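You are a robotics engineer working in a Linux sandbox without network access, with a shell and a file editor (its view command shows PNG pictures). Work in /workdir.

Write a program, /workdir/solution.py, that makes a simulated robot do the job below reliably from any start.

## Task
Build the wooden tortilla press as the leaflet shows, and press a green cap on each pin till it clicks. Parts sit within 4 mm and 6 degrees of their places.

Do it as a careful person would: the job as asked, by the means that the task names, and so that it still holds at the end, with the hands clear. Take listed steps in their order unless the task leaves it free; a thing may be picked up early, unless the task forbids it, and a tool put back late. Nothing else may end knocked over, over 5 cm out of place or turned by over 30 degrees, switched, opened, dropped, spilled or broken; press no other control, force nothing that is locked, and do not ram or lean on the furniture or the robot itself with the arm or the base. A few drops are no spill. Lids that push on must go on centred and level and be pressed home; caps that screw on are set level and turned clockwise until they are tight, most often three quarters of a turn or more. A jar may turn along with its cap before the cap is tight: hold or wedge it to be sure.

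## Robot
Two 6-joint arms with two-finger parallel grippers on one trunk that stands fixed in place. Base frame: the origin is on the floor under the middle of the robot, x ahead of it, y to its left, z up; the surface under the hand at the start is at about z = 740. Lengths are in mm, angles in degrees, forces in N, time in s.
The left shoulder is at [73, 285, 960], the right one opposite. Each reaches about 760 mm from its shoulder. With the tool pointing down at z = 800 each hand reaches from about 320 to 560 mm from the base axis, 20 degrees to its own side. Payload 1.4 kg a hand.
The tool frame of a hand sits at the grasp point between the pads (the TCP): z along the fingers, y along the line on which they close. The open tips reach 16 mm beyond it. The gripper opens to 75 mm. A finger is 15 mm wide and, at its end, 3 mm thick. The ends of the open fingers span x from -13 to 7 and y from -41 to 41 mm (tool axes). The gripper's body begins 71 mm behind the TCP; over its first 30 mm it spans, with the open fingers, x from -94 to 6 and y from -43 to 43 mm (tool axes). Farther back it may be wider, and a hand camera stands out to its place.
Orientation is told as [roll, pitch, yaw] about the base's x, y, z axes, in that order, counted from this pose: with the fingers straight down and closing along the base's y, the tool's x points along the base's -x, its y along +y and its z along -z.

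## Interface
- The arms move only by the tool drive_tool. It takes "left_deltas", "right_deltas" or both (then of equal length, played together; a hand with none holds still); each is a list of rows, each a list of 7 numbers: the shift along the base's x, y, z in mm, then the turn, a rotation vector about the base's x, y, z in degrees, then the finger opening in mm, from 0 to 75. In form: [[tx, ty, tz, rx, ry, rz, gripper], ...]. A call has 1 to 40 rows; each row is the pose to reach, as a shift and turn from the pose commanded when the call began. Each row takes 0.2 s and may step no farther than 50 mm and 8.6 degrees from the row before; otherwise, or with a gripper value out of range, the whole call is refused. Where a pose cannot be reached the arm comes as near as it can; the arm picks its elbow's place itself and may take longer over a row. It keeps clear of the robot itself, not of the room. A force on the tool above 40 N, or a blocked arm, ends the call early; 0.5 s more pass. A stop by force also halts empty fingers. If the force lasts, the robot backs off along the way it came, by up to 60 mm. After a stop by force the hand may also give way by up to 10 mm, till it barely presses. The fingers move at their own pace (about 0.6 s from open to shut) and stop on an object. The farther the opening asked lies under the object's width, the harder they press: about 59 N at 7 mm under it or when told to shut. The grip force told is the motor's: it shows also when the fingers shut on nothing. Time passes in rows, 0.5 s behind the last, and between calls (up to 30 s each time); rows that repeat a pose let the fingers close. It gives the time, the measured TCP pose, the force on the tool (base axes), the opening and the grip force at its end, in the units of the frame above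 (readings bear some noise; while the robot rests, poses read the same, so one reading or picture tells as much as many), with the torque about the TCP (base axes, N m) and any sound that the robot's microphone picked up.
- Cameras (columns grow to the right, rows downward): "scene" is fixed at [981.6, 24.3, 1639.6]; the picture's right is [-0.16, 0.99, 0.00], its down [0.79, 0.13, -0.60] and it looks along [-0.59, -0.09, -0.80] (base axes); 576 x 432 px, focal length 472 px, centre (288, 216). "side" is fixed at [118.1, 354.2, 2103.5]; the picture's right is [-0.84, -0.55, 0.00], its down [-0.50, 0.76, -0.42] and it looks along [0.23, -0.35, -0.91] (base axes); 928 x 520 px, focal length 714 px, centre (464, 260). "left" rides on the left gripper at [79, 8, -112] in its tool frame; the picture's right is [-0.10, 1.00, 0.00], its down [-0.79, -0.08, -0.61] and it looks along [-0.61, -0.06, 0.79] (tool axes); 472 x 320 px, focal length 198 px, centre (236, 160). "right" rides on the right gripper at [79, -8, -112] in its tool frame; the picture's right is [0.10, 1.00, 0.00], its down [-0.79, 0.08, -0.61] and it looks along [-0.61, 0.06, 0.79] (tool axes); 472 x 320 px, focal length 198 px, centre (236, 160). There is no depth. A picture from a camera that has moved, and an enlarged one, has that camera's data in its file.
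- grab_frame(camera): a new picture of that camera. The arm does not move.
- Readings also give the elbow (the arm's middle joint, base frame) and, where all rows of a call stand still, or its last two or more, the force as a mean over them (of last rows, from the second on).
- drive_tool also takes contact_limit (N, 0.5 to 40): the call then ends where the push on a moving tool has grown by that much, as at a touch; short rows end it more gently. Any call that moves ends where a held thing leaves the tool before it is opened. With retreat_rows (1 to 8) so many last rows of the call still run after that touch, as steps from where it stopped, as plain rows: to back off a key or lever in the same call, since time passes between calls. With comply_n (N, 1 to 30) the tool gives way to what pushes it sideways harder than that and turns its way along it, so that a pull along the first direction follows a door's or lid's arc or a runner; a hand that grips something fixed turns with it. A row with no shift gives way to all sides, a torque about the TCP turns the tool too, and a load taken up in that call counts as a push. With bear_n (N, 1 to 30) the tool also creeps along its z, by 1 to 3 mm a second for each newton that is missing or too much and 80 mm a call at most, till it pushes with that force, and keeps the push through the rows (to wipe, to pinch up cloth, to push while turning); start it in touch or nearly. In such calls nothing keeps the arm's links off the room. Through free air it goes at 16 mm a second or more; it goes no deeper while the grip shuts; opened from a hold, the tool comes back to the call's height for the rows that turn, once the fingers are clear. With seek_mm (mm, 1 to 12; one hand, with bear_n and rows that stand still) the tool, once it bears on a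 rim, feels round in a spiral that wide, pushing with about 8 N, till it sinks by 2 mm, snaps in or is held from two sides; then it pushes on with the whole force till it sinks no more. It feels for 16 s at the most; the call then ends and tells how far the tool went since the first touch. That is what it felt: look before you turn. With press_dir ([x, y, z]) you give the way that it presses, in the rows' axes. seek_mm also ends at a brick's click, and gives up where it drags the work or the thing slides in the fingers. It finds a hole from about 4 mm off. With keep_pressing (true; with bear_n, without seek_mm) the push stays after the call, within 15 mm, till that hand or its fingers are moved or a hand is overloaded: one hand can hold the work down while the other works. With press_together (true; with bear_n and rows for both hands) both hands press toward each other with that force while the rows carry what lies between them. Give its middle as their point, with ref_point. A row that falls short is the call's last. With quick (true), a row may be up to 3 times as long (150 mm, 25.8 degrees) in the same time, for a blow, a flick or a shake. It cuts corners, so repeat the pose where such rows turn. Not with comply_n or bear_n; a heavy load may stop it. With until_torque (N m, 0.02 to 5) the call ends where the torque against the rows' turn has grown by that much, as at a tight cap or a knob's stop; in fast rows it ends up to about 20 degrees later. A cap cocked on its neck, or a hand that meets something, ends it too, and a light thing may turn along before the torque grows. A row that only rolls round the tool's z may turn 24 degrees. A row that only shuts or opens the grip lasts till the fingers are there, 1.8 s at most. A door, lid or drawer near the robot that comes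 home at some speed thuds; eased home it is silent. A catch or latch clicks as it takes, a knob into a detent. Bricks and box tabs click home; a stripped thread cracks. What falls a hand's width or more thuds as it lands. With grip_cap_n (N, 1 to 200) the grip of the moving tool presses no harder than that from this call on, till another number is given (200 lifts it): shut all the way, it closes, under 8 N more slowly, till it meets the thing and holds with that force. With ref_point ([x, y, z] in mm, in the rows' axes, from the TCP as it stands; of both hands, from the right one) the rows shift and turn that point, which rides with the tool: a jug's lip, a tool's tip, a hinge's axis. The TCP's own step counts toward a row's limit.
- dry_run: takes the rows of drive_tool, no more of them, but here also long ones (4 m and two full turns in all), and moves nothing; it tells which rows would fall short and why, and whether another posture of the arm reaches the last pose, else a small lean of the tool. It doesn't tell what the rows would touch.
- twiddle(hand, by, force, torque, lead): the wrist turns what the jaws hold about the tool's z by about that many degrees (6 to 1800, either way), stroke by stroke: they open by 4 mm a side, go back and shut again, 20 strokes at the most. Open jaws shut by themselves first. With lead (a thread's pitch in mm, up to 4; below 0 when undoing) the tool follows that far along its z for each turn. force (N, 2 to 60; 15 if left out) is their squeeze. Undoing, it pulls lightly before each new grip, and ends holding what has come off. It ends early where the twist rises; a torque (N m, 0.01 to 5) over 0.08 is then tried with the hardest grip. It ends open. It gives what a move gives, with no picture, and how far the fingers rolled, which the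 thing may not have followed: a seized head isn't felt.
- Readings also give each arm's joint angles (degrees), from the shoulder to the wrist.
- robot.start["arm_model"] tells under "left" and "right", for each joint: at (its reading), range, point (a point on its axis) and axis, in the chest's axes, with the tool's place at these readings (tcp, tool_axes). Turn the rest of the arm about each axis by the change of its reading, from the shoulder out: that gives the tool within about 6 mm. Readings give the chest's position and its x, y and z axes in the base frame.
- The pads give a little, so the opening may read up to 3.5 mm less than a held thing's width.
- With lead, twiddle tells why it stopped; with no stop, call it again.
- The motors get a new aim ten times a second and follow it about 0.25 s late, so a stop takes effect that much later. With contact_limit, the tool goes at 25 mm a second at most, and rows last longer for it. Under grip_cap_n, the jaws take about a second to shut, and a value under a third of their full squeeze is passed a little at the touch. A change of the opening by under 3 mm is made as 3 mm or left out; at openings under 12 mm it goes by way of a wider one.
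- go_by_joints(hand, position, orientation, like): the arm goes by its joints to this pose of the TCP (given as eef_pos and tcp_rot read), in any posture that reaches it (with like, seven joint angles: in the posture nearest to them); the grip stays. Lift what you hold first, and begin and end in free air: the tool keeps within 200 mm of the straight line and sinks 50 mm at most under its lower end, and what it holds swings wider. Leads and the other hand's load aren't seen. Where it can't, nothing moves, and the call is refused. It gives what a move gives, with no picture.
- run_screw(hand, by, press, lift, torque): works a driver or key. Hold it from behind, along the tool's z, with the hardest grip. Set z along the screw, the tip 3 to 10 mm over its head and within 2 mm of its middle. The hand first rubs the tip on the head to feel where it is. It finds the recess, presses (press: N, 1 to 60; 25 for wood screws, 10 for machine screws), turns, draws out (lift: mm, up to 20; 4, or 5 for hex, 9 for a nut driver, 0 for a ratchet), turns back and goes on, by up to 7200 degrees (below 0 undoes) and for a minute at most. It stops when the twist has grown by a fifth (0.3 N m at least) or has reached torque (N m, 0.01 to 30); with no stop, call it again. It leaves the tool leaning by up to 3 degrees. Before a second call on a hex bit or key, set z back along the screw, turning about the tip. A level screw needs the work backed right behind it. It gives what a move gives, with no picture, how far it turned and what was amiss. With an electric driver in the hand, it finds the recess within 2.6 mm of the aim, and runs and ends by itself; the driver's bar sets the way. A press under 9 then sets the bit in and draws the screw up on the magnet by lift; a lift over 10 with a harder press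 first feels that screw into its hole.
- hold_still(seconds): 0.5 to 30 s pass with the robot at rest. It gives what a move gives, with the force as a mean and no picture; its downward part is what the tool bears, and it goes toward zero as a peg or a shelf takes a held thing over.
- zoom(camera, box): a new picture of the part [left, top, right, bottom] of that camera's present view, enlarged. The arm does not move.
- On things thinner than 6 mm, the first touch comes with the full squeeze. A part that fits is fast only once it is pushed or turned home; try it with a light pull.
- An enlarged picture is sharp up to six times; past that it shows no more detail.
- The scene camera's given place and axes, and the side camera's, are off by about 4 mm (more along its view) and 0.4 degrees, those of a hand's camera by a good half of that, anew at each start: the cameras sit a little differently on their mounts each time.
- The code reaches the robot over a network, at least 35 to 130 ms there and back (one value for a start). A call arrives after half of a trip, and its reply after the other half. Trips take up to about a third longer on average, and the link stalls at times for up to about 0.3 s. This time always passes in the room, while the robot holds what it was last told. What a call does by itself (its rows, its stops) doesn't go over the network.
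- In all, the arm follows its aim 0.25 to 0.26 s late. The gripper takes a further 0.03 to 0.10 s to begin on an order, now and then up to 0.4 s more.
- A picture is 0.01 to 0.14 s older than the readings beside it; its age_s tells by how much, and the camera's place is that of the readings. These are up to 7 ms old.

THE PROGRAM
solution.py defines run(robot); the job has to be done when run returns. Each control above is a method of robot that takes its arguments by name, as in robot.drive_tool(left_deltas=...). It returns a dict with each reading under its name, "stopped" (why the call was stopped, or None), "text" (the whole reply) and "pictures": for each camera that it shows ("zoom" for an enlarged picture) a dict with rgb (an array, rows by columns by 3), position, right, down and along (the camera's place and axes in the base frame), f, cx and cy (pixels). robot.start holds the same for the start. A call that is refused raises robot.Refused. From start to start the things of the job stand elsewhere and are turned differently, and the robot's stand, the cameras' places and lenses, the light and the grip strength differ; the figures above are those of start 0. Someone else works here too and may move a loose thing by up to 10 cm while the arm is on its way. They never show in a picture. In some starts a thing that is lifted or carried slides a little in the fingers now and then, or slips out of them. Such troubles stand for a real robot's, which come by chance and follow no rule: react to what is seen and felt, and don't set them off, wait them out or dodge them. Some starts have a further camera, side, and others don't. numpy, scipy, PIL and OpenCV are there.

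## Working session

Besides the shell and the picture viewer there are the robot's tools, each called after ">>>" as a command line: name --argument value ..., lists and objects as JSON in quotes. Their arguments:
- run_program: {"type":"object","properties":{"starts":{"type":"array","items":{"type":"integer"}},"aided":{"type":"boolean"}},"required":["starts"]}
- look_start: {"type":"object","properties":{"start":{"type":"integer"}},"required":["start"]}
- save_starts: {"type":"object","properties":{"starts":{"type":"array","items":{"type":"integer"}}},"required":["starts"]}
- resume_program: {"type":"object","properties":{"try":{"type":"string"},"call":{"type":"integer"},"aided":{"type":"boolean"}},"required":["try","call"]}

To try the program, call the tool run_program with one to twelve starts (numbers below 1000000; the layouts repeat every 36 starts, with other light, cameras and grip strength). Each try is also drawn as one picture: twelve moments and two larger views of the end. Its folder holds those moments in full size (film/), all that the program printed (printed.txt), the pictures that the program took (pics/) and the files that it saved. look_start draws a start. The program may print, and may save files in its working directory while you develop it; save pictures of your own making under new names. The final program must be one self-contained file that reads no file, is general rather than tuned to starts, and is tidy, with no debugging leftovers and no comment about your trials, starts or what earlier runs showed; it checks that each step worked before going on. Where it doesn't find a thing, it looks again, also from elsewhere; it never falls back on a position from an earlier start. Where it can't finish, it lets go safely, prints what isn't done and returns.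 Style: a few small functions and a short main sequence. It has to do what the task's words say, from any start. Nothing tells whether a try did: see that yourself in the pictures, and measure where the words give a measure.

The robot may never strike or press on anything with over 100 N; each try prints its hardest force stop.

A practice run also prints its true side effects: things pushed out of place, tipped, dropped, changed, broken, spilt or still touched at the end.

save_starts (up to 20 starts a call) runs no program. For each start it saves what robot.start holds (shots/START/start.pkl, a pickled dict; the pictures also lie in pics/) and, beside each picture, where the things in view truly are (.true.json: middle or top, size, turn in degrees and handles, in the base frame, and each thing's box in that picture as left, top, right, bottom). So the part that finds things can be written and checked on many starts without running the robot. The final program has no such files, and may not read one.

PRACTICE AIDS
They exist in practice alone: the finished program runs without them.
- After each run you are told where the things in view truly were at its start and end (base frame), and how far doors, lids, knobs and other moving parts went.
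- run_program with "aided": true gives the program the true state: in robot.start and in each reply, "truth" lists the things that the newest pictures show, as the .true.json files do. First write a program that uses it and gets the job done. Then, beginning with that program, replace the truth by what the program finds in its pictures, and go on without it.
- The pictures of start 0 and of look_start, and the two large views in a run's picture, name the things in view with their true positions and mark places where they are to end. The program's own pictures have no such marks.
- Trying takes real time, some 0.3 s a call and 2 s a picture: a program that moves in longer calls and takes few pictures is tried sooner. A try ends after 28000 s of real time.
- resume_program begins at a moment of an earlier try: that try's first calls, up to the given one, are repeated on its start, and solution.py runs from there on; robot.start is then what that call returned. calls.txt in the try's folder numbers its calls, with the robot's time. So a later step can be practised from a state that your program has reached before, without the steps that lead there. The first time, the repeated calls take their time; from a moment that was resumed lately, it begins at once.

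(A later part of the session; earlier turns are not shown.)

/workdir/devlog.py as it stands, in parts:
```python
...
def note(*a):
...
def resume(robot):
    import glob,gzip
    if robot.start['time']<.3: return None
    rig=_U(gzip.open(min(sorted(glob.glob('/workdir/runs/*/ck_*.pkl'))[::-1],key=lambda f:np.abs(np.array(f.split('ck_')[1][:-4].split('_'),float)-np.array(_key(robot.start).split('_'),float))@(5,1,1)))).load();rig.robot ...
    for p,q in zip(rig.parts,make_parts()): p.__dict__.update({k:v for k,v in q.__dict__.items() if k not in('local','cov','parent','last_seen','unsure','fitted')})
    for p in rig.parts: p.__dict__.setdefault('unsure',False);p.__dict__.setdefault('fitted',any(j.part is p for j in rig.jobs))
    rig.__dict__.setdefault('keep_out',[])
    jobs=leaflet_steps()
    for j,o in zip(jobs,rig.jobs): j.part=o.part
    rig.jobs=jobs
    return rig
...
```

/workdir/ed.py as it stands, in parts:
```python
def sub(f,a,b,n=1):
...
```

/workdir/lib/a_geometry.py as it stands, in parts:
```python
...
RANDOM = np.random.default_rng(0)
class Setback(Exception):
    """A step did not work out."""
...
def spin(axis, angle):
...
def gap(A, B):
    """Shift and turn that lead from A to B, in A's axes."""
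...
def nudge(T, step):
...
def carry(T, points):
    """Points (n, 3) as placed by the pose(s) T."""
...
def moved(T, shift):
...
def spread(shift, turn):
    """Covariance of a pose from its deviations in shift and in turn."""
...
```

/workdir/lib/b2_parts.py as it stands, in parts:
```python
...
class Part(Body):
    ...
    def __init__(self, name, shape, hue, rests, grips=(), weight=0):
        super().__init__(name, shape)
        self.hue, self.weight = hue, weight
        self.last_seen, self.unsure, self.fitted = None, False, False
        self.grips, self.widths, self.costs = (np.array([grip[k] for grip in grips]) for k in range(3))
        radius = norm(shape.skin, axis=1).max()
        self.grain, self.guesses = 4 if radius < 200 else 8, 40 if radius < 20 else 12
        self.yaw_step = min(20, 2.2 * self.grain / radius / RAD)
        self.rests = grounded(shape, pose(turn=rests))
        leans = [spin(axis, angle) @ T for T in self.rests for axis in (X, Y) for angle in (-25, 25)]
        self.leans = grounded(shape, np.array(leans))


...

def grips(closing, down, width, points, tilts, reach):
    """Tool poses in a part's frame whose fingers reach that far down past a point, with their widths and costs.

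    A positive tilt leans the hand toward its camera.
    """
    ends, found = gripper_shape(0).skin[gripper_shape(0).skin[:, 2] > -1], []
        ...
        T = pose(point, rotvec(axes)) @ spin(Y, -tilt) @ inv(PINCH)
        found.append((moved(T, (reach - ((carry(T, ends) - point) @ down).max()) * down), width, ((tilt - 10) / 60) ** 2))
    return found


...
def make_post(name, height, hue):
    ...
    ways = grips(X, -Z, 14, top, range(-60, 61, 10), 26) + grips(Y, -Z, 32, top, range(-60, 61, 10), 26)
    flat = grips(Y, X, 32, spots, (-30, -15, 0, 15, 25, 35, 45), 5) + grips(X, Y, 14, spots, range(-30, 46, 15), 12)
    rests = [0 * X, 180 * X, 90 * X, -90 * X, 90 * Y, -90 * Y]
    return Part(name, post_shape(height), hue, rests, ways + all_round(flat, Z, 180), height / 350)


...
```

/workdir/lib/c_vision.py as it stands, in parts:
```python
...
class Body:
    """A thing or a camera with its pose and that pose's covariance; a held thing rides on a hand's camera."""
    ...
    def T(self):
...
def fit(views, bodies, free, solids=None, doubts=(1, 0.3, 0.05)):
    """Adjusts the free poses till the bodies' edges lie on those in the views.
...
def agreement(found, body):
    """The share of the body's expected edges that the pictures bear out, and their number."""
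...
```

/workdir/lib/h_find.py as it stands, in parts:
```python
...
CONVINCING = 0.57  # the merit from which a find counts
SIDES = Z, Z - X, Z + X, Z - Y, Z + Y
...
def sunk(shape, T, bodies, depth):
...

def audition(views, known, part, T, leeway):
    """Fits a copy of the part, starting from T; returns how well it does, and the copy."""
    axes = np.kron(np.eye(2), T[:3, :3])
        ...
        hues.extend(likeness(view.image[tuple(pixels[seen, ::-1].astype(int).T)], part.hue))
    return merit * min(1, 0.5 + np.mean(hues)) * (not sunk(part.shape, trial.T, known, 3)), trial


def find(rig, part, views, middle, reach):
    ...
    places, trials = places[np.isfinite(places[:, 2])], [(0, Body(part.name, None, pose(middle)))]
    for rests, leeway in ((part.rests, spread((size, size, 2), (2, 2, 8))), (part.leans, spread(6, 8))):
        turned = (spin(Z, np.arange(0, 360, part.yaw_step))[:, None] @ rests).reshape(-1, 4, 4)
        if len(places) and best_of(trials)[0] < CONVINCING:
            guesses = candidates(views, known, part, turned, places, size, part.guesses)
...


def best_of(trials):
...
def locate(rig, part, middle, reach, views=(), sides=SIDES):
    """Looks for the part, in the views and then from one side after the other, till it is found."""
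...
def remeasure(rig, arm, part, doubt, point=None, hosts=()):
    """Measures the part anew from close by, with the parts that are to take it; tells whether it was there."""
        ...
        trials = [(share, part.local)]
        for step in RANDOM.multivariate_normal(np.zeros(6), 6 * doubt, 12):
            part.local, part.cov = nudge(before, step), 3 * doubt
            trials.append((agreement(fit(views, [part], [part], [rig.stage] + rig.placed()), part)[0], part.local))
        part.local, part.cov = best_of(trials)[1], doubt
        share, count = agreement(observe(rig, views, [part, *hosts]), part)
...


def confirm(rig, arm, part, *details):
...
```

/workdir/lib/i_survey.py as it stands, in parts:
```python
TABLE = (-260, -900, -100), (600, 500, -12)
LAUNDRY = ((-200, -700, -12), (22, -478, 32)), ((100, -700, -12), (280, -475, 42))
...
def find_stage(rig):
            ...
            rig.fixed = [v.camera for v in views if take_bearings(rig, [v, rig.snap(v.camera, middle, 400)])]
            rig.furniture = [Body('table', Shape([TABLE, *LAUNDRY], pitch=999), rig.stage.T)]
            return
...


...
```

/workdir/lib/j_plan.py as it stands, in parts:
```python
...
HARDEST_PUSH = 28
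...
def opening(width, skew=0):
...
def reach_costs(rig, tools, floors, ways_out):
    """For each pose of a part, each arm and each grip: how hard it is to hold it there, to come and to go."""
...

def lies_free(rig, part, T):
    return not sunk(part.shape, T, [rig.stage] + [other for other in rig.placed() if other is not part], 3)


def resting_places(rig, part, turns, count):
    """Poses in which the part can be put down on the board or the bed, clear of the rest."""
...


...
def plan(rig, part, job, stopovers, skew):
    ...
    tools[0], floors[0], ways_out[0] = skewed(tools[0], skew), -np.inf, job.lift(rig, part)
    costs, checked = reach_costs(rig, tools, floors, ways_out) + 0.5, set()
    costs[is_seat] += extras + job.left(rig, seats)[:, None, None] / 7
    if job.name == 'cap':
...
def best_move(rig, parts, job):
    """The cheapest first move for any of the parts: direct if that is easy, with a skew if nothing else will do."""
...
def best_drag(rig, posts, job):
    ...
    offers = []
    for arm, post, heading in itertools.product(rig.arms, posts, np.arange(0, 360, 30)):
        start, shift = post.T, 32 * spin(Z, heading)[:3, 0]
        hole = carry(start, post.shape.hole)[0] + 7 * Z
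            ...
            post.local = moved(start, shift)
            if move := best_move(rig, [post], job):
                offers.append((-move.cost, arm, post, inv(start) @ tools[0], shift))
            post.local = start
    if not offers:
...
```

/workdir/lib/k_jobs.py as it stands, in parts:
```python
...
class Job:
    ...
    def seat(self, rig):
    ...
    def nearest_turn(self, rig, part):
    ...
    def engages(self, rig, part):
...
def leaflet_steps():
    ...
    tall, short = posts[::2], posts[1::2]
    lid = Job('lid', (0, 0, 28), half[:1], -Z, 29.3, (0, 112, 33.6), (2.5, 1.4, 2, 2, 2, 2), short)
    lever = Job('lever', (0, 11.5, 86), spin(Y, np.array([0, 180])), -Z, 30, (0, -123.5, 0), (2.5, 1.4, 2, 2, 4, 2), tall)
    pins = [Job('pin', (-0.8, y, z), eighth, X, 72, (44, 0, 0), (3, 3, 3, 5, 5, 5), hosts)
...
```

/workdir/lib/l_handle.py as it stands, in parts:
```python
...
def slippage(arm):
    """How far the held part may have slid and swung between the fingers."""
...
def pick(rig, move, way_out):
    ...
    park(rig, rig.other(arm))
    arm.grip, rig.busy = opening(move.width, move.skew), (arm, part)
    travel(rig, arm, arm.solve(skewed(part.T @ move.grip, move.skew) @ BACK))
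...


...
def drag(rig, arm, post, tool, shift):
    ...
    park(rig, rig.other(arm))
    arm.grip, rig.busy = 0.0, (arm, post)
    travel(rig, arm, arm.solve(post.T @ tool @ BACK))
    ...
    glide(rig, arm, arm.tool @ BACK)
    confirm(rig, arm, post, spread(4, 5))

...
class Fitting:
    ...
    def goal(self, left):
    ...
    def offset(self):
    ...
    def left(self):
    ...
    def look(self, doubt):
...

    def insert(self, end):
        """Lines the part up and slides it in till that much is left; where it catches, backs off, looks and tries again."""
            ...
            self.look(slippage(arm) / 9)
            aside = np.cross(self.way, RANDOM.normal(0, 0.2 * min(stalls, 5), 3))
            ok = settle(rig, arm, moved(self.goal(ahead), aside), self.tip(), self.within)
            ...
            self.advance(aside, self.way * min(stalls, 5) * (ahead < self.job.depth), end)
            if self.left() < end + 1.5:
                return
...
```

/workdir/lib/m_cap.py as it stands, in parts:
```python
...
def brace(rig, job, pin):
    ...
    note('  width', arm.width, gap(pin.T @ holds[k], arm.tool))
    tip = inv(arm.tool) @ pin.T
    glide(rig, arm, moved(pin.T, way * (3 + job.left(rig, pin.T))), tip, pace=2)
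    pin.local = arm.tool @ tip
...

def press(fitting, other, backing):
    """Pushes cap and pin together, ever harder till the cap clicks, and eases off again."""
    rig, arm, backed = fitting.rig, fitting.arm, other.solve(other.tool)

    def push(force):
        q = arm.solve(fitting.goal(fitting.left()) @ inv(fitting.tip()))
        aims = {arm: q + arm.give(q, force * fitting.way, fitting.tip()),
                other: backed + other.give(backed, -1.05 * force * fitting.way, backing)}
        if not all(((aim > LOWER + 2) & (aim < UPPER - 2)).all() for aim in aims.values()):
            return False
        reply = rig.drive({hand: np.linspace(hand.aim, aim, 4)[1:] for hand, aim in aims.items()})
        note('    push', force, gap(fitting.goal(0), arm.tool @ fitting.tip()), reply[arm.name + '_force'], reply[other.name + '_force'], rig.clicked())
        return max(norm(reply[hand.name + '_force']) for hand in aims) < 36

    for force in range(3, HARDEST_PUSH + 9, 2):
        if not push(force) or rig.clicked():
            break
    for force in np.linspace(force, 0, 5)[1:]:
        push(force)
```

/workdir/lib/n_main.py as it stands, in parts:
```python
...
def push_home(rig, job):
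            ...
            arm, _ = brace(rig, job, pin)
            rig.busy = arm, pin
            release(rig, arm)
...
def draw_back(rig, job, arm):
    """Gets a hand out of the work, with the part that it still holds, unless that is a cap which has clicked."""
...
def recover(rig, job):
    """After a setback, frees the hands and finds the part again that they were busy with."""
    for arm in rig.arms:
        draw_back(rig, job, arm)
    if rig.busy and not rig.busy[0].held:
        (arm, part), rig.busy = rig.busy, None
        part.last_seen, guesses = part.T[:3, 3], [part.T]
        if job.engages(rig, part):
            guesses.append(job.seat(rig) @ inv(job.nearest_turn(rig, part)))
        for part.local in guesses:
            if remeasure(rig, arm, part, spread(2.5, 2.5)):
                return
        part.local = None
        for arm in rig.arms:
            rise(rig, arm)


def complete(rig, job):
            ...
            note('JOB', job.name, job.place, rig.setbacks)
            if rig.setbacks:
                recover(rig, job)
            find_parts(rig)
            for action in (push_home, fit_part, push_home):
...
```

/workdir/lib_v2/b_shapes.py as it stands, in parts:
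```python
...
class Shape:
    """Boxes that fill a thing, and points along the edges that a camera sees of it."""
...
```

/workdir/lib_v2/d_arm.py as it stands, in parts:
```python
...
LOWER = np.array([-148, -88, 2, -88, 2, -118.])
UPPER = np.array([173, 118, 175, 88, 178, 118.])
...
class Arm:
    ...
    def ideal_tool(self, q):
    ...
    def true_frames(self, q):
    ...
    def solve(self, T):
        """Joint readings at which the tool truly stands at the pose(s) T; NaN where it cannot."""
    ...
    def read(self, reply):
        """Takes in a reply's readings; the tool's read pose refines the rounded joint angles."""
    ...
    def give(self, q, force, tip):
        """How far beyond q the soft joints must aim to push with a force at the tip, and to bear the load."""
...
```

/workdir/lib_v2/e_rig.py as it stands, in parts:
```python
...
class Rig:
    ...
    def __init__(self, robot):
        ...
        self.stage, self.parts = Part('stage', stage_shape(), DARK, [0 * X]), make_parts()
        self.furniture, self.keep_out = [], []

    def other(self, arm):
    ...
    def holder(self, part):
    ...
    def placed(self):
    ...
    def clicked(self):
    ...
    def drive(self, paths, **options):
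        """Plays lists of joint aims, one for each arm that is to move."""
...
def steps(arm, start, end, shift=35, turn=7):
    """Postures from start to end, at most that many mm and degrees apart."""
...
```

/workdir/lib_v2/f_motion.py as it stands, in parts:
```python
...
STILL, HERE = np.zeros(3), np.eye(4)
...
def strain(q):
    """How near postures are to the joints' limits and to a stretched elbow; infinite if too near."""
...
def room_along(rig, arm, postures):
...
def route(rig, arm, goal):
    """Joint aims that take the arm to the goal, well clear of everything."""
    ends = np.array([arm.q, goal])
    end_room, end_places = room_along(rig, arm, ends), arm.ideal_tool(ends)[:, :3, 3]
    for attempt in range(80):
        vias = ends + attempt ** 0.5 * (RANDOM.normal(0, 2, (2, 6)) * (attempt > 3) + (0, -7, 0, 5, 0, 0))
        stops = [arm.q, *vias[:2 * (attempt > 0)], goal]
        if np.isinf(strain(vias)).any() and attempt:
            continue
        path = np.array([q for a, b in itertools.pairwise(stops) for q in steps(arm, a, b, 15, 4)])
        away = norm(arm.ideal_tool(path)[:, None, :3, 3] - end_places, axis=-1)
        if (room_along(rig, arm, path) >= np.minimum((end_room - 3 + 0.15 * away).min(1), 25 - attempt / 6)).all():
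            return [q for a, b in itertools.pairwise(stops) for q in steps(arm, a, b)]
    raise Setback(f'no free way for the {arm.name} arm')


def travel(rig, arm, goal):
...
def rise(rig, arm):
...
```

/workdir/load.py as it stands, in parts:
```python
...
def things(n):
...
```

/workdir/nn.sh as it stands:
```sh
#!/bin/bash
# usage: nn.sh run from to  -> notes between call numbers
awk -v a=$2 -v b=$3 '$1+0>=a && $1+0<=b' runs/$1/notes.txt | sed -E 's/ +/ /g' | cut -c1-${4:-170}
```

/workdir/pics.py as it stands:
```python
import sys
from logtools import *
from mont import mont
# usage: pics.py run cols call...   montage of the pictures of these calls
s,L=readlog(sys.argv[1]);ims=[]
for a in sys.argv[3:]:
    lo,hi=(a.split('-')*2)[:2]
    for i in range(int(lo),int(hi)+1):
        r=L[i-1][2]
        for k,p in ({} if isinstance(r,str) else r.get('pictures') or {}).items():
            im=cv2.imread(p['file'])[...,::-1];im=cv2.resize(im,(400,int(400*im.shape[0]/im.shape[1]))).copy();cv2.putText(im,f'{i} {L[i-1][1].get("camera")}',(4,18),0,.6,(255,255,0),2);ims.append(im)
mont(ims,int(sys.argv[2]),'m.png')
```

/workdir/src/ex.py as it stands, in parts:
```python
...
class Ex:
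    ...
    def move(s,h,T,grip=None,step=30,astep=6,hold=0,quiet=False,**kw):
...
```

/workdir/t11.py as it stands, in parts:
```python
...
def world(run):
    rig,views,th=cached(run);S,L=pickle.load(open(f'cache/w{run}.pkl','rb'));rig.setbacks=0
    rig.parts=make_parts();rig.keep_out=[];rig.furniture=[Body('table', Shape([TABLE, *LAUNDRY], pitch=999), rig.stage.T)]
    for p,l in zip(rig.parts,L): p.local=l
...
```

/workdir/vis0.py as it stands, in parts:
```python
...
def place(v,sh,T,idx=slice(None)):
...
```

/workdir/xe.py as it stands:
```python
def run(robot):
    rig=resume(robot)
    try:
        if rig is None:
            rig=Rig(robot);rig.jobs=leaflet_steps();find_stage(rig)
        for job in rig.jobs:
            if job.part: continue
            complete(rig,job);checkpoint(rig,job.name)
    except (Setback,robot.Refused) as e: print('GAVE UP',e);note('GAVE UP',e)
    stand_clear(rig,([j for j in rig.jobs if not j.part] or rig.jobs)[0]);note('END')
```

```bash
cd /workdir; python3 - <<'E'
exec(open('load.py').read())
for n in (3,9):
    th=things(n);bed=np.array([t['centre'] for t in th if t['name']=='press bed'][0])-(0,0,14)
    for t in th:
        if 'shirt' in t['name'] or 'fold' in t['name'] or 'pile' in t['name'] or 'post' in t['name']: print(n,{k:(np.array(v)-bed if k in('centre','top') else v) for k,v in t.items() if k!='box'})
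E
./nn.sh 026_start75 0 400 150 | grep -E "plan|SETBACK|JOB|width" | head -50; ls runs/026_start75 runs/026_start75/film
```

```text
3 {'name': 'short post', 'centre': array([ -95., -391.,   37.]), 'size': [32.0, 14.0, 75.0], 'yaw': 13.0, 'tilt': 0, 'foot_top_z': [752.0, 827.0]}
3 {'name': 'short post', 'centre': array([-143., -111.,   37.]), 'size': [32.0, 14.0, 75.0], 'yaw': -114.0, 'tilt': 0, 'foot_top_z': [752.0, 827.0]}
3 {'name': 'tall post', 'centre': array([-157., -355.,   50.]), 'size': [32.0, 14.0, 100.0], 'yaw': -100.0, 'tilt': 0, 'foot_top_z': [752.0, 852.0]}
3 {'name': 'tall post', 'centre': array([  34., -451.,   15.]), 'size': [32.0, 14.0, 100.0], 'yaw': -42.0, 'tilt': 64, 'foot_top_z': [739.0, 796.0]}
3 {'name': 'folded teal t-shirt', 'centre': array([ -80., -573.,   19.]), 'size': [189.0, 229.0, 21.0], 'yaw': -89.0, 'tilt': 0, 'foot_top_z': [761.0, 782.0]}
3 {'name': 'folded white t-shirt', 'centre': array([ -81., -570.,   -2.]), 'size': [189.0, 229.0, 21.0], 'yaw': -91.0, 'tilt': 0, 'foot_top_z': [738.0, 762.0]}
9 {'name': 'short post', 'centre': array([-144.,  -86.,   37.]), 'size': [32.0, 14.0, 75.0], 'yaw': 20.0, 'tilt': 0, 'foot_top_z': [752.0, 827.0]}
9 {'name': 'short post', 'centre': array([118., -45.,  25.]), 'size': [32.0, 14.0, 75.0], 'yaw': 51.0, 'tilt': 0, 'foot_top_z': [740.0, 815.0]}
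9 {'name': 'tall post', 'centre': array([  18., -419.,   38.]), 'size': [32.0, 14.0, 100.0], 'yaw': -31.0, 'tilt': 0, 'foot_top_z': [740.0, 840.0]}
9 {'name': 'tall post', 'centre': array([  78., -475.,   -3.]), 'size': [32.0, 14.0, 100.0], 'yaw': -14.0, 'tilt': 90, 'foot_top_z': [740.0, 759.0]}
9 {'name': 'folded teal t-shirt', 'centre': array([ -79., -573.,   19.]), 'size': [189.0, 229.0, 21.0], 'yaw': -89.0, 'tilt': 0, 'foot_top_z': [761.0, 782.0]}
9 {'name': 'folded white t-shirt', 'centre': array([ -81., -570.,   -2.]), 'size': [189.0, 229.0, 21.0], 'yaw': -91.0, 'tilt': 0, 'foot_top_z': [738.0, 762.0]}
9 {'name': 'yellow t-shirt', 'centre': array([ 168., -556.,   15.]), 'corners': [[594.0, -462.0, 751.0], [726.0, -399.0, 747.0], [613.0, -252.0, 777.0], [520.0, -275.0, 741.0]], 'top_z': 813.0, 'own_corners': [[547.0, -333.0, 742.0], [575.0, -420.0, 742.0], [606.0, -447.0, 741.0], [566.0, -269.0, 741.0]], 'lies_open': 0.2, 'neck': [710.0, -372.0, 742.0]}
5 JOB tall post (21.8, -112, 54.1) 0
45 plan tall post 3.25 0 [(0, 1, 34), (1, 1, 34)] 2
51 width 31.6
55 plan tall post 3.14 0 [(0, 1, 208), (1, 1, 208)] 2
75 JOB short post (21.8, 112, 41.5) 0
75 plan short post 3.49 0 [(0, 1, 49), (2, 1, 49)] 6
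75 plan short post 3.46 0 [(0, 1, 36), (1, 1, 36)] 2
83 width 31.6
87 plan short post 3.14 0 [(0, 1, 208), (1, 1, 208)] 2
114 JOB tall post (-21.8, -112, 54.1) 0
114 plan tall post 15.87 35 [(0, 1, 56), (276, 1, 56), (276, 0, 79), (102, 0, 79), (102, 1, 34), (1, 1, 34)] 75
114 plan tall post 16.78 43 [(0, 1, 62), (276, 1, 62), (276, 0, 79), (102, 0, 79), (102, 1, 34), (1, 1, 34)] 90
123 SETBACK stopped in row 3 (right hand): the held thing left the tool; the commanded pose is now the measured one
123 JOB tall post (-21.8, -112, 54.1) 1
135 SETBACK no way to take the tall post
135 JOB tall post (-21.8, -112, 54.1) 2
135 SETBACK no way to take the tall post
135 JOB tall post (-21.8, -112, 54.1) 3
135 SETBACK no way to take the tall post
135 JOB tall post (-21.8, -112, 54.1) 4
135 SETBACK no way to take the tall post
135 JOB tall post (-21.8, -112, 54.1) 5
135 SETBACK no way to take the tall post
135 JOB tall post (-21.8, -112, 54.1) 6
135 SETBACK no way to take the tall post
135 JOB tall post (-21.8, -112, 54.1) 7
135 SETBACK no way to take the tall post
135 JOB tall post (-21.8, -112, 54.1) 8
135 SETBACK no way to take the tall post
135 JOB tall post (-21.8, -112, 54.1) 9
135 SETBACK no way to take the tall post
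runs/026_start75:
calls.txt
ck_114.1_292.1_547.0.pkl
ck_161.5_291.0_527.7.pkl
film
film.png
log.pkl
notes.txt
pics
printed.txt
solution.py

runs/026_start75/film:
00_0s.png
01_11s.png
02_21s.png
03_38s.png
04_86s.png
05_99s.png
06_113s.png
07_126s.png
08_143s.png
09_172s.png
10_191s.png
11_226s.png
```

```bash
cd /workdir; python3 pics.py 026_start75 4 116-118 125-135; ./nn.sh 026_start75 114 135 150 | head -20
```

```text
114 CHECKPOINT short post 161.5
114 JOB tall post (-21.8, -112, 54.1) 0
114 plan tall post 15.87 35 [(0, 1, 56), (276, 1, 56), (276, 0, 79), (102, 0, 79), (102, 1, 34), (1, 1, 34)] 75
114 plan tall post 16.78 43 [(0, 1, 62), (276, 1, 62), (276, 0, 79), (102, 0, 79), (102, 1, 34), (1, 1, 34)] 90
118 confirm tall post 0.86 478 [-0.6 -0. -0.1 -0.1 0.3 -0. ] [0.2 0.1 0.1 0.1 0.2 0.4]
121 arrive [ 0.1 0.3 0.3 -0. -0.6 0. ]
122 STOPPED stopped in row 3 (right hand): the held thing left the tool; the commanded pose is now the measured one ['time: 178.7', "right joints allo
123 SETBACK stopped in row 3 (right hand): the held thing left the tool; the commanded pose is now the measured one
123 JOB tall post (-21.8, -112, 54.1) 1
129 confirm tall post 0.35 545 [-1.4 -1. -2.4 -1. 4.3 0.1] [0.2 0.1 0.1 0.1 0.2 0.5]
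129 again tall post 0.39 502 [ 2.5 -10.9 2.1 -8.4 2.5 -0.1] [0.3 0.3 0.4 0.4 0.3 0.4 0.3 0.4 0.3 0.3 0.3 0.3 0.4]
135 tall post [0. 0.9 0.3 0.4 0.4 0.3 0.5 0.4 0.3 0.3 0.3 0.3 0.6 0.9 0.9 0.3 0.3] 0.34
135 SETBACK no way to take the tall post
135 JOB tall post (-21.8, -112, 54.1) 2
135 SETBACK no way to take the tall post
135 JOB tall post (-21.8, -112, 54.1) 3
135 SETBACK no way to take the tall post
135 JOB tall post (-21.8, -112, 54.1) 4
135 SETBACK no way to take the tall post
135 JOB tall post (-21.8, -112, 54.1) 5
```

View /workdir/m.png

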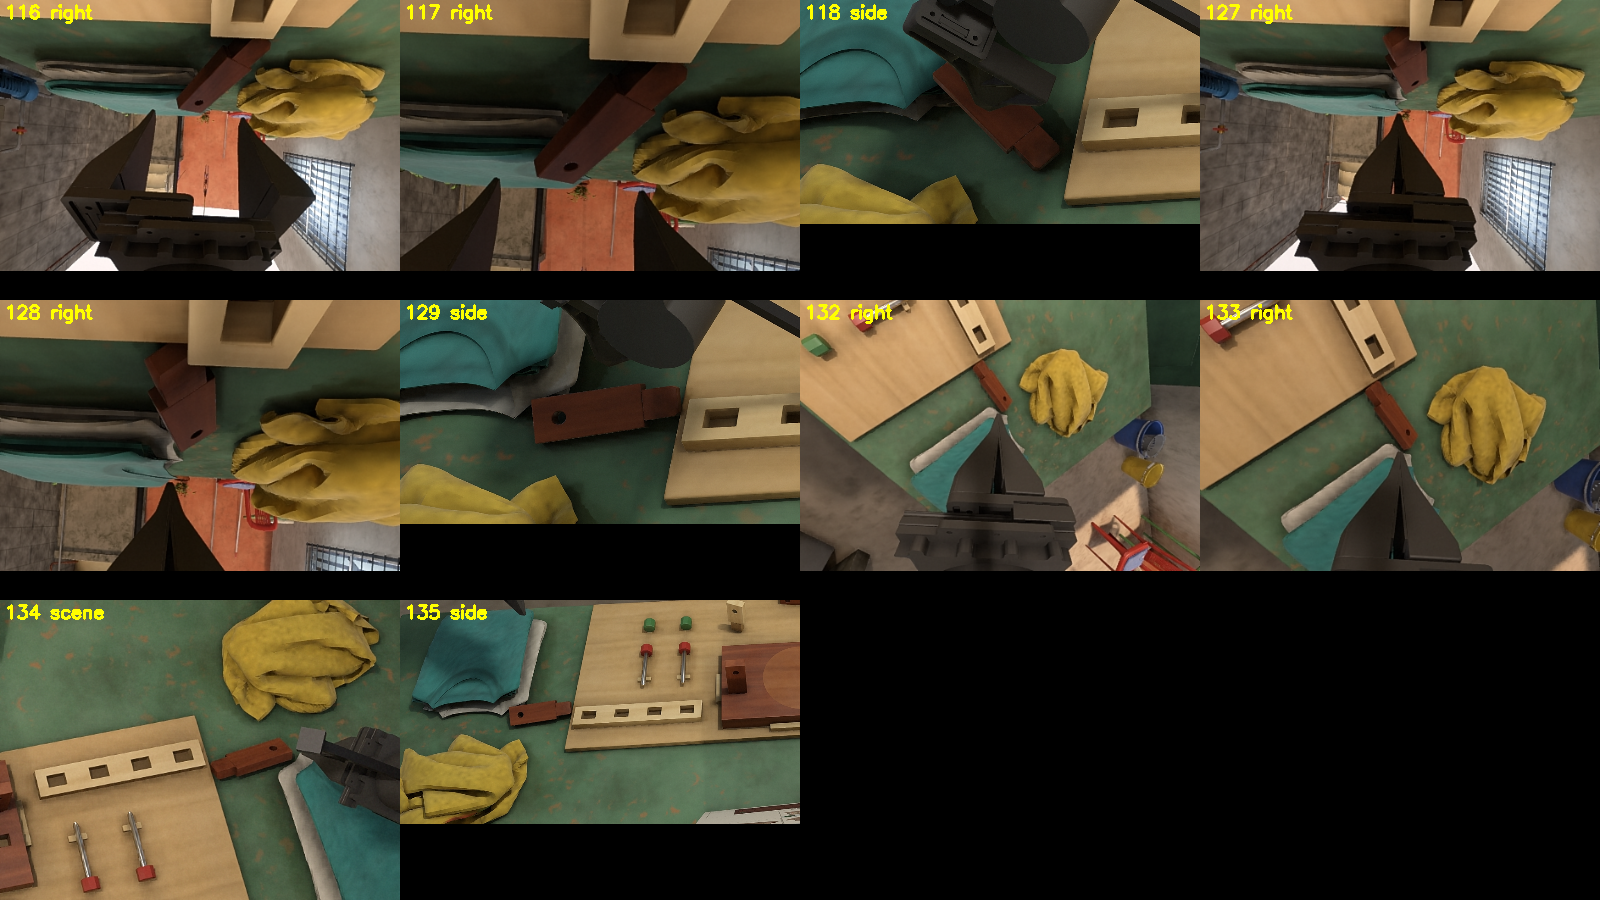

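```bash
cd /workdir; python3 - <<'E'
exec(open('load.py').read())
for n in range(18):
    th=things(n);bed=np.array([t['centre'] for t in th if t['name']=='press bed'][0])-(0,0,14)
    seen={}
    for t in th:
        if 'post' in t['name']: seen[tuple((np.array(t['centre'])//9))]=t
    print(n,bed[:2],' '.join(f"{t['name'][0]}{tuple(int(v) for v in (np.array(t['centre'])-bed)[:2])}{'*' if t['tilt']>20 else ''}" for t in seen.values()))
E
```

```text
0 [542. -95.] s(-219, -179) s(83, -242) t(-161, -140) t(83, -170)
1 [492.  55.] s(-138, -326) s(-6, -176) t(-55, -358) t(6, -416)
2 [492. -45.] s(94, -336) s(-88, -384) t(-124, -321) t(-128, -167)
3 [542. -95.] s(-95, -391) s(-143, -111) t(-157, -355) t(34, -451)*
4 [492. 155.] s(-39, -377) s(-226, -38) t(114, -150) t(-79, -392)
5 [542.   5.] s(-35, -378) s(-98, -382) t(168, -247)* t(-199, -325)
6 [442. -45.] s(-77, -415) s(19, -415) t(-217, -275) t(-113, -318)
7 [542.  55.] s(117, -276)* s(-219, -322) t(87, -340) t(-74, -338)
8 [492. -45.] s(-17, -389) s(-96, -168) t(70, -417) t(-74, -396)
9 [442. 205.] s(-144, -86) s(118, -45) t(18, -419) t(78, -475)*
10 [442.   5.] s(-45, -379) s(-1, -384) t(137, -252)* t(119, -408)
11 [542. -95.] s(-203, -112) s(153, -418)* t(-195, -205) t(113, -204)
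12 [492. -45.] s(-153, -162) s(141, -215)* t(115, 22) t(114, -418)
13 [492. 155.] s(-159, -383) s(-201, -47) t(-113, -9) t(-211, -325)
14 [492. -45.] s(140, -348)* s(-115, -171) t(-220, -208) t(93, -302)
15 [492. -45.] s(95, -395) s(-83, -377) t(163, -298)* t(-200, -155)
16 [492.  55.] s(-3, -352) s(89, -280) t(-181, -349) t(3, -393)
17 [542.   5.] s(181, -376)* s(-116, -315) t(-64, -370) t(-16, -328)
```

```bash
cd /workdir; rm -rf lib_v3; cp -r lib lib_v3; cat ed.py; python3 - <<'E'
from ed import sub
# --- grips with a roll
sub('b2_', """    flat = grips(Y, X, 32, spots, (-30, -15, 0, 15, 25, 35, 45), 5) + grips(X, Y, 14, spots, range(-30, 46, 15), 12)
""", """    flat = grips(X, Y, 14, spots, range(-30, 46, 15), 12)
    for roll, reach in ((0, 5), (-10, 2), (10, 2)):
        down, across, _ = spin(Z, roll)[:3, :3].T
        flat += grips(across, down, 32, spots, (-30, -15, 0, 15, 25, 35, 45), reach, abs(roll) / 7)
""")
sub('b2_', "def grips(closing, down, width, points, tilts, reach):", "def grips(closing, down, width, points, tilts, reach, cost=0.0):")
sub('b2_', """        found.append((moved(T, (reach - ((carry(T, ends) - point) @ down).max()) * down), width, ((tilt - 10) / 60) ** 2))""",
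"""        T = moved(T, (reach - ((carry(T, ends) - point) @ down).max()) * down)
        found.append((T, width, cost + ((tilt - 10) / 60) ** 2))""")
sub('b2_', "self.last_seen, self.unsure, self.fitted = None, False, False", "self.hunches, self.unsure, self.fitted = [], False, False")
sub('j_p', """    costs, checked = reach_costs(rig, tools, floors, ways_out) + 0.5, set()
    costs[is_seat] += extras + job.left(rig, seats)[:, None, None] / 7""", """    costs, checked = reach_costs(rig, tools, floors, ways_out) + extras / 2 + 0.5, set()
    costs[is_seat] += job.left(rig, seats)[:, None, None] / 7""")
# --- drag
sub('j_p', """    for arm, post, heading in itertools.product(rig.arms, posts, np.arange(0, 360, 30)):
        start, shift = post.T, 32 * spin(Z, heading)[:3, 0]""", """    for arm, post, heading, length in itertools.product(rig.arms, posts, np.arange(0, 360, 30), (30, 50)):
        start, shift = post.T, length * spin(Z, heading)[:3, 0]""")
sub('j_p', """            if move := best_move(rig, [post], job):
                offers.append((-move.cost, arm, post, inv(start) @ tools[0], shift))
""", """            move = best_move(rig, [post], job)
            offers.append((-move.cost if move else RANDOM.random() - 99, arm, post, inv(start) @ tools[0], shift))
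""")
sub('l_h', "    confirm(rig, arm, post, spread(4, 5))", "    confirm(rig, arm, post, spread(4, 8))")
# --- laundry apart
sub('i_s', "[Body('table', Shape([TABLE, *LAUNDRY], pitch=999), rig.stage.T)]", "[Body('furniture', Shape(boxes, pitch=999), rig.stage.T) for boxes in ([TABLE], LAUNDRY)]")
# --- route
sub('f_m', """    ends = np.array([arm.q, goal])
    end_room, end_places = room_along(rig, arm, ends), arm.ideal_tool(ends)[:, :3, 3]
    for attempt in range(80):
        vias = ends + attempt ** 0.5 * (RANDOM.normal(0, 2, (2, 6)) * (attempt > 3) + (0, -7, 0, 5, 0, 0))
        stops = [arm.q, *vias[:2 * (attempt > 0)], goal]
        if np.isinf(strain(vias)).any() and attempt:
            continue
        path = np.array([q for a, b in itertools.pairwise(stops) for q in steps(arm, a, b, 15, 4)])
        away = norm(arm.ideal_tool(path)[:, None, :3, 3] - end_places, axis=-1)
        if (room_along(rig, arm, path) >= np.minimum((end_room - 3 + 0.15 * away).min(1), 25 - attempt / 6)).all():
            return [q for a, b in itertools.pairwise(stops) for q in steps(arm, a, b)]
""", """    ends = np.array([arm.q, goal])
    end_room, end_tools = room_along(rig, arm, ends), arm.true_frames(ends)[-1]
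    for attempt in range(500):
        size, chance, care = min(attempt, 60) ** 0.5, attempt > 3, 1 - attempt / 600
        above = arm.solve(moved(end_tools, size * (7 * Z + chance * RANDOM.normal(0, 3, (2, 3)))))
        vias = ends + size * (chance * RANDOM.normal(0, 2, (2, 6)) + (0, -7, 0, 5, 0, 0))
        stops = np.array([arm.q, above[0], *vias, above[1], goal])
        wanted = np.isfinite(strain(stops)) & (attempt > 0) & (RANDOM.random(6) > 0.3 * chance)
        legs = list(itertools.pairwise([arm.q, *stops[1:-1][wanted[1:-1]], goal]))
        path = np.array([q for leg in legs for q in steps(arm, *leg, 15, 4)])
        away = norm((arm.true_frames(path)[-1][:, None] - end_tools)[..., :3, 3], axis=-1)
        if (room_along(rig, arm, path) >= np.minimum((end_room - 3 + 0.15 * care * away).min(1), 25 * care)).all():
            return [q for leg in legs for q in steps(arm, *leg)]
""")
# --- remeasure
sub('h_f', """        for step in RANDOM.multivariate_normal(np.zeros(6), 6 * doubt, 12):
            part.local, part.cov = nudge(before, step), 3 * doubt
            trials.append((agreement(fit(views, [part], [part], [rig.stage] + rig.placed()), part)[0], part.local))
""", """        while len(trials) < (12 if best_of(trials)[0] > 0.76 else 60):
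            step = RANDOM.multivariate_normal(np.zeros(6), (4 + len(trials) / 6) * doubt)
            part.local, part.cov = nudge(before, step), 3 * doubt
            share, count = agreement(fit(views, [part], [part], [rig.stage] + rig.placed()), part)
            trials.append((share * (count > 25) * lies_free(rig, part, part.T), part.local))
""")
sub('j_p', """def lies_free(rig, part, T):
    return not sunk(part.shape, T, [rig.stage] + [other for other in rig.placed() if other is not part], 3)


""", "")
E
grep -n "last_seen" lib/*.py
```

```text
def sub(f,a,b,n=1):
    f='/workdir/lib/'+f if not f.startswith('/') else f
    import glob;f=glob.glob(f+'*')[0]
    s=open(f).read();assert a in s,(f,a);open(f,'w').write(s.replace(a,b,n))
lib/h_find.py:159:    views, part.last_seen = [], part.T[:3, 3]
lib/h_find.py:163:        best, merit, lead = find(rig, part, views, part.last_seen, (16, 16))
lib/i_survey.py:46:            if part.last_seen is not None:
lib/i_survey.py:47:                locate(rig, part, part.last_seen, (140, 140), sides=SIDES[:3])
lib/n_main.py:46:        part.last_seen, guesses = part.T[:3, 3], [part.T]
```

```bash
cd /workdir; python3 - <<'E'
from ed import sub
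sub('h_f', """share * (count > 25) * lies_free(rig, part, part.T), part.local""", "share * (count > 25), part.local")
sub('j_p', """def resting_places(""", """def lies_free(rig, part, T):
    return not sunk(part.shape, T, [rig.stage] + [other for other in rig.placed() if other is not part], 3)


def resting_places(""")
sub('h_f', "def audition(views, known, part, T, leeway):", "def audition(views, known, part, T, leeway, loose=True):")
sub('h_f', "* (not sunk(part.shape, trial.T, known, 3)), trial", "* (not (loose and sunk(part.shape, trial.T, known, 3))), trial")
sub('h_f', """    for rests, leeway in ((part.rests,""", """    trials += [audition(views, known, part, T, spread(4, 4), loose=False) for T in part.hunches]
    for rests, leeway in ((part.rests,""")
sub('h_f', "if len(places) and best_of(trials)[0] < CONVINCING:", "if len(places) and (rests is part.rests or best_of(trials)[0] < CONVINCING):")
sub('h_f', "    views, part.last_seen = [], part.T[:3, 3]", "    views, part.hunches = [], [part.T]")
sub('h_f', "views, part.last_seen, (16, 16))", "views, part.T[:3, 3], (16, 16))")
sub('i_s', """            if part.last_seen is not None:
                locate(rig, part, part.last_seen, (140, 140), sides=SIDES[:3])""", """            if part.hunches:
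                locate(rig, part, part.hunches[0][:3, 3], (140, 140), sides=SIDES[:3])""")
sub('n_m', '''    """After a setback, frees the hands and finds the part again that they were busy with."""
    for arm in rig.arms:
        draw_back(rig, job, arm)
    if rig.busy and not rig.busy[0].held:
        (arm, part), rig.busy = rig.busy, None
        part.last_seen, guesses = part.T[:3, 3], [part.T]
        if job.engages(rig, part):
            guesses.append(job.seat(rig) @ inv(job.nearest_turn(rig, part)))
        for part.local in guesses:
            if remeasure(rig, arm, part, spread(2.5, 2.5)):
                return
        part.local = None
        for arm in rig.arms:
            rise(rig, arm)
''', '''    """After a setback, frees the hands, and has the part looked for again that they were busy with."""
    for arm in rig.arms:
        draw_back(rig, job, arm)
    part = rig.busy
    if part and (arm := rig.holder(part)):
        remeasure(rig, arm, part, 3 * slippage(arm))
    elif part:
        for arm in rig.arms:
            rise(rig, arm)
        part.hunches = [part.T, job.seat(rig) @ inv(job.nearest_turn(rig, part))]
        part.local = rig.busy = None
''')
sub('n_m', "rig.busy = arm, pin", "rig.busy = pin")
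sub('l_h', "opening(move.width, move.skew), (arm, part)", "opening(move.width, move.skew), part")
sub('l_h', "0.0, (arm, post)", "0.0, post")
sub('n_m', """            if rig.setbacks:
                recover(rig, job)
""", """            rig.laundry.local = moved(rig.stage.T, -10 * max(0, rig.setbacks - 2) * Z)
            if rig.setbacks:
                recover(rig, job)
""")
sub('i_s', "rig.furniture = [Body('furniture', Shape(boxes, pitch=999), rig.stage.T) for boxes in ([TABLE], LAUNDRY)]",
 "_, rig.laundry = rig.furniture = [Body('', Shape(boxes, pitch=999), rig.stage.T) for boxes in ([TABLE], LAUNDRY)]")
sub('e_r', "self.furniture, self.keep_out = [], []", "self.furniture, self.keep_out, self.laundry = [], [], None")
sub('k_j', "(2.5, 1.4, 2, 2, 2, 2)", "(2.5, 2, 2, 2, 2, 2)")
sub('k_j', "(2.5, 1.4, 2, 2, 4, 2)", "(2.5, 2, 2, 2, 4, 2)")
sub('l_h', """    def insert(self, end):""", """    def sideways(self):
        \"\"\"How far a long part, which nothing guides lengthwise, is off its place.\"\"\"
        if self.long:
            self.look(slippage(self.arm) / 4)
        note('    sideways', self.offset())
        return self.long * abs(self.offset() @ self.rig.stage.T[:3, 1])

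    def insert(self, end):""")
sub('l_h', "RANDOM.normal(0, 0.2 * min(stalls, 5), 3))", "RANDOM.normal(0, 0.2 * min(stalls, 5), 3)) * (ahead > 6)")
sub('l_h', "if self.left() < end + 1.5:", "if self.left() < end + 1.5 and self.sideways() < 1.1 + 0.1 * stalls:")
sub('m_c', """    tip = inv(arm.tool) @ pin.T
""", """    if abs(arm.width - 20) > 4:
        raise Setback('the fingers missed the head of the pin')
    tip = inv(arm.tool) @ pin.T
""")
s=open('lib/m_cap.py').read();i=s.index('def press(')
open('lib/m_cap.py','w').write(s[:i]+'''def press(fitting, other, backing):
    """Gives cap and pin ever harder pushes against each other till the cap clicks, and eases off again."""
    rig, arm, backed = fitting.rig, fitting.arm, other.solve(other.tool)

    def push(forces):
        q, forces = arm.solve(fitting.goal(fitting.left()) @ inv(fitting.tip())), np.reshape(forces, (-1, 1))
        paths = {arm: q + arm.give(q, forces * fitting.way, fitting.tip()),
                 other: backed + other.give(backed, -1.05 * forces * fitting.way, backing)}
        reply = rig.drive({hand: np.clip(path, LOWER + 3, UPPER - 3) for hand, path in paths.items()})
        note('    push', forces.max(), gap(fitting.goal(0), arm.tool @ fitting.tip()), reply[arm.name + '_force'], reply[other.name + '_force'], rig.clicked())

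    for force in range(4, HARDEST_PUSH + 5, 2):
        push(np.interp((1, 2, 3, 4, 4, 4, 4, 3, 2, 1, 0), (0, 4), (min(force, 8), force)))
        if rig.clicked():
            break
    push((6, 4, 2, 0))


''')
sub('/workdir/devlog.py', "'last_seen'", "'hunches'")
sub('/workdir/devlog.py', "p.__dict__.setdefault('unsure',False);", "p.__dict__.setdefault('unsure',False);p.__dict__.setdefault('hunches',[]);")
sub('/workdir/devlog.py', "    jobs=leaflet_steps()\n", "    _,rig.laundry=rig.furniture=[Body('',Shape(b,pitch=999),rig.stage.T) for b in([TABLE],LAUNDRY)]\n    jobs=leaflet_steps()\n")
sub('/workdir/t11.py', "rig.furniture=[Body('table', Shape([TABLE, *LAUNDRY], pitch=999), rig.stage.T)]", "_,rig.laundry=rig.furniture=[Body('',Shape(b,pitch=999),rig.stage.T) for b in([TABLE],LAUNDRY)]")
E
cat >> t27.py <<'E'
    for i in range(10):
        t=time.time();p=route(rig,arm,goal);print(len(p),round(time.time()-t,2))
    q=arm.q;print(arm.give(q,np.outer((1,2),X),HERE),arm.give(q,X,HERE))
E
python3 t27.py | tail -14; ./build.sh xe.py devlog.py
```

```text
[30. 30. 30. 30. 30. 30. 30. 30. 30. 30. 30. 30. 30. 30. 30. 30. 30. 30. 30. 30. 30. 30. 30. 30. 30. 30. 30. 30. 30. 30. 30. 30. 30. 30. 30. 30. 30. 30. 30. 30. 30. 30. 30. 30. 30. 30. 30. 30. 30.
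 30. 30. 30. 30. 30. 30. 30. 30. 30. 30. 30. 30. 30. 30. 30. 30. 30. 30.]
37 0.76
28 0.57
45 0.46
40 0.38
38 0.24
35 0.43
36 0.99
34 0.28
27 1.12
28 0.61
[[-0.26 -1.6  -1.14 -3.24  1.8   0.  ]
 [-0.5  -1.65 -1.28 -4.14  2.34  0.  ]] [-0.26 -1.6  -1.14 -3.24  1.8   0.  ]
1816 solution.py
```

>>> resume_program --try "026_start47" --call 842 --aided true

```text
start 47: the program ran to its end; ended at 1088 s after 60 calls; force stops 0; side effects: none; picture: runs/028_start47/film.png
truly, at the start (base frame, mm): short post middle [339.0, -207.0, 789.0], turned -14.0 degrees; short post middle [695.0, -513.0, 747.0], turned -141.0 degrees; tall post middle [347.0, -300.0, 802.0], turned -132.0 degrees; tall post middle [655.0, -299.0, 790.0], turned -130.0 degrees; press lid middle [570.0, 212.0, 775.0], turned 10.0 degrees; press lever middle [391.0, 92.0, 764.0], turned 93.0 degrees; hinge pin middle [485.0, -305.0, 762.0], turned -90.0 degrees; hinge pin middle [485.0, -375.0, 762.0], turned -90.0 degrees; pin cap middle [386.0, -305.0, 762.0], turned -90.0 degrees; pin cap middle [386.0, -375.0, 762.0], turned -90.0 degrees; tortilla press work board middle [477.0, -95.0, 753.0], turned -90.0 degrees; press bed middle [542.0, -95.0, 766.0], turned -90.0 degrees
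truly, at the end (base frame, mm): short post middle [564.0, 17.0, 793.0], turned 90.0 degrees; short post middle [521.0, 17.0, 793.0], turned -90.0 degrees; tall post middle [564.0, -207.0, 806.0], turned -90.0 degrees; tall post middle [521.0, -207.0, 806.0], turned -90.0 degrees; press lid middle [542.0, -70.0, 803.0], turned -90.0 degrees; press lever middle [543.0, -86.0, 838.0], turned -90.0 degrees; hinge pin middle [542.0, -208.0, 838.0], turned -90.0 degrees; hinge pin middle [542.0, 18.0, 812.0], turned -90.0 degrees; pin cap middle [583.0, 18.0, 812.0], turned -90.0 degrees; pin cap middle [583.0, -208.0, 838.0], turned -90.0 degrees; folded teal t-shirt middle [463.0, -668.0, 771.0], turned -89.0 degrees; folded white t-shirt middle [461.0, -665.0, 750.0], turned -91.0 degrees
```

```bash
cd /workdir; ./nn.sh 028_start47 0 2000 | tail -32
```

```text
842 JOB cap (40.2, -112, 86.3) 0
842 plan cap 6.91 0 [(0, 1, 12), (5, 1, 12)] 10
848 confirm cap 0.87 324 [-0.2 -0. 0.4 -0.6 0.2 0.8] [0.1 0.1 0.2 0.6 0.3 0.3]
851 arrive [-0.6 -0.4 -0.6 0.1 0.1 0. ]
852 width 19.4
855 confirm cap 0.88 171 [ 0.8 0.1 0.7 -0.2 -0.2 0.4] [0.4 0.1 0.2 0.6 0.5 0.4]
855 plan cap 6.45 0 [(0, 1, 224), (5, 1, 224)] 2
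856 brace left 5.1 [ 0.2 -0.9 -0.3] [-0. -0.3 0.9] [ 45. 59.3 87.5 -39.2 58.9 -103.2]
860 confirm pin 0.81 206 [-0.1 0.5 0.4 -6.1 -0.2 0.5] [0.1 0.1 0.2 0.8 0.2 0.1]
865 width 20.6 [ 0.8 0.5 -0.1 0.2 0.2 -0.3]
869 confirm cap 0.74 158 [ 1. -0. -0.6 0.4 1.5 0.6] [0.2 0.1 0.1 0.7 0.5 0.4]
873 confirm cap 0.74 132 [ 0.3 -0.2 -0. -0.1 -0.5 0.3] [0.2 0.1 0.1 0.6 0.5 0.3]
875 lined up True [16.1 0.2 0. 0.8 -0.5 0.6] [-0. 0. 0.]
876 step [10.5 -0.4 0.6 1.5 0.7 0.1]
877 step [ 4.4 -0.8 -0.2 0.2 -0.1 -0.1]
878 step [ 1.3 -1. 0.3 -0.2 -0.8 0.7]
878 sideways [-1.3 0.8 0.7]
879 push 4.0 [-0. -0.6 -1. 0. -0.2 0. ] [1.4, 0.7, -0.6] [-5.2, 1.4, 0.5] False
880 push 6.0 [-0.4 -0.3 -1.1 0.1 -0.2 -0.1] [6.0, -0.7, -1.0] [-7.0, 0.2, -0.1] False
881 push 8.0 [-1.1 -0.4 -1.4 0.1 -0. -0.1] [8.4, 1.3, -0.5] [-10.4, 2.3, 1.3] False
882 push 10.0 [-1.3 -0.4 -1.4 0.1 0. -0.2] [6.2, 0.8, -0.8] [-8.9, 1.5, 0.5] False
883 push 12.0 [-1.4 -0.5 -1.5 0.1 0.1 -0.2] [5.7, 0.8, 0.4] [-6.1, -1.8, 0.4] False
884 push 14.0 [-1. -0.2 -1.3 0.1 -0. 0.1] [9.2, 0.0, -1.1] [-7.8, 0.8, -0.1] False
885 push 16.0 [-1.1 -0.2 -1. -0.1 0.2 -0.1] [8.1, -0.7, -0.9] [-11.2, 2.6, 1.0] False
886 push 18.0 [-0.8 -0.2 -1.1 -0. 0. 0.1] [7.8, 1.1, -1.0] [-10.4, 1.5, 1.8] False
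887 TEXT ['heard: snap']
887 push 20.0 [-1.8 -0.7 -1.4 -0. 0.3 -0.2] [3.9, 2.2, -0.2] [-7.9, 1.2, 1.5] True
888 push 6 [ 0.1 -1.3 0.3 -0.3 -0.2 0.2] [3.8, -1.2, -0.1] [0.0, -0.1, 0.1] True
897 confirm cap 0.81 154 [-0.6 0.3 -1.3 -4.3 0.4 -1. ] [0.1 0.1 0.1 0.7 0.5 0.5]
897 miss cap [-0.4 0.2 -1.4 0. 0.7 -0.4]
898 CHECKPOINT cap 1071.8
902 END
```

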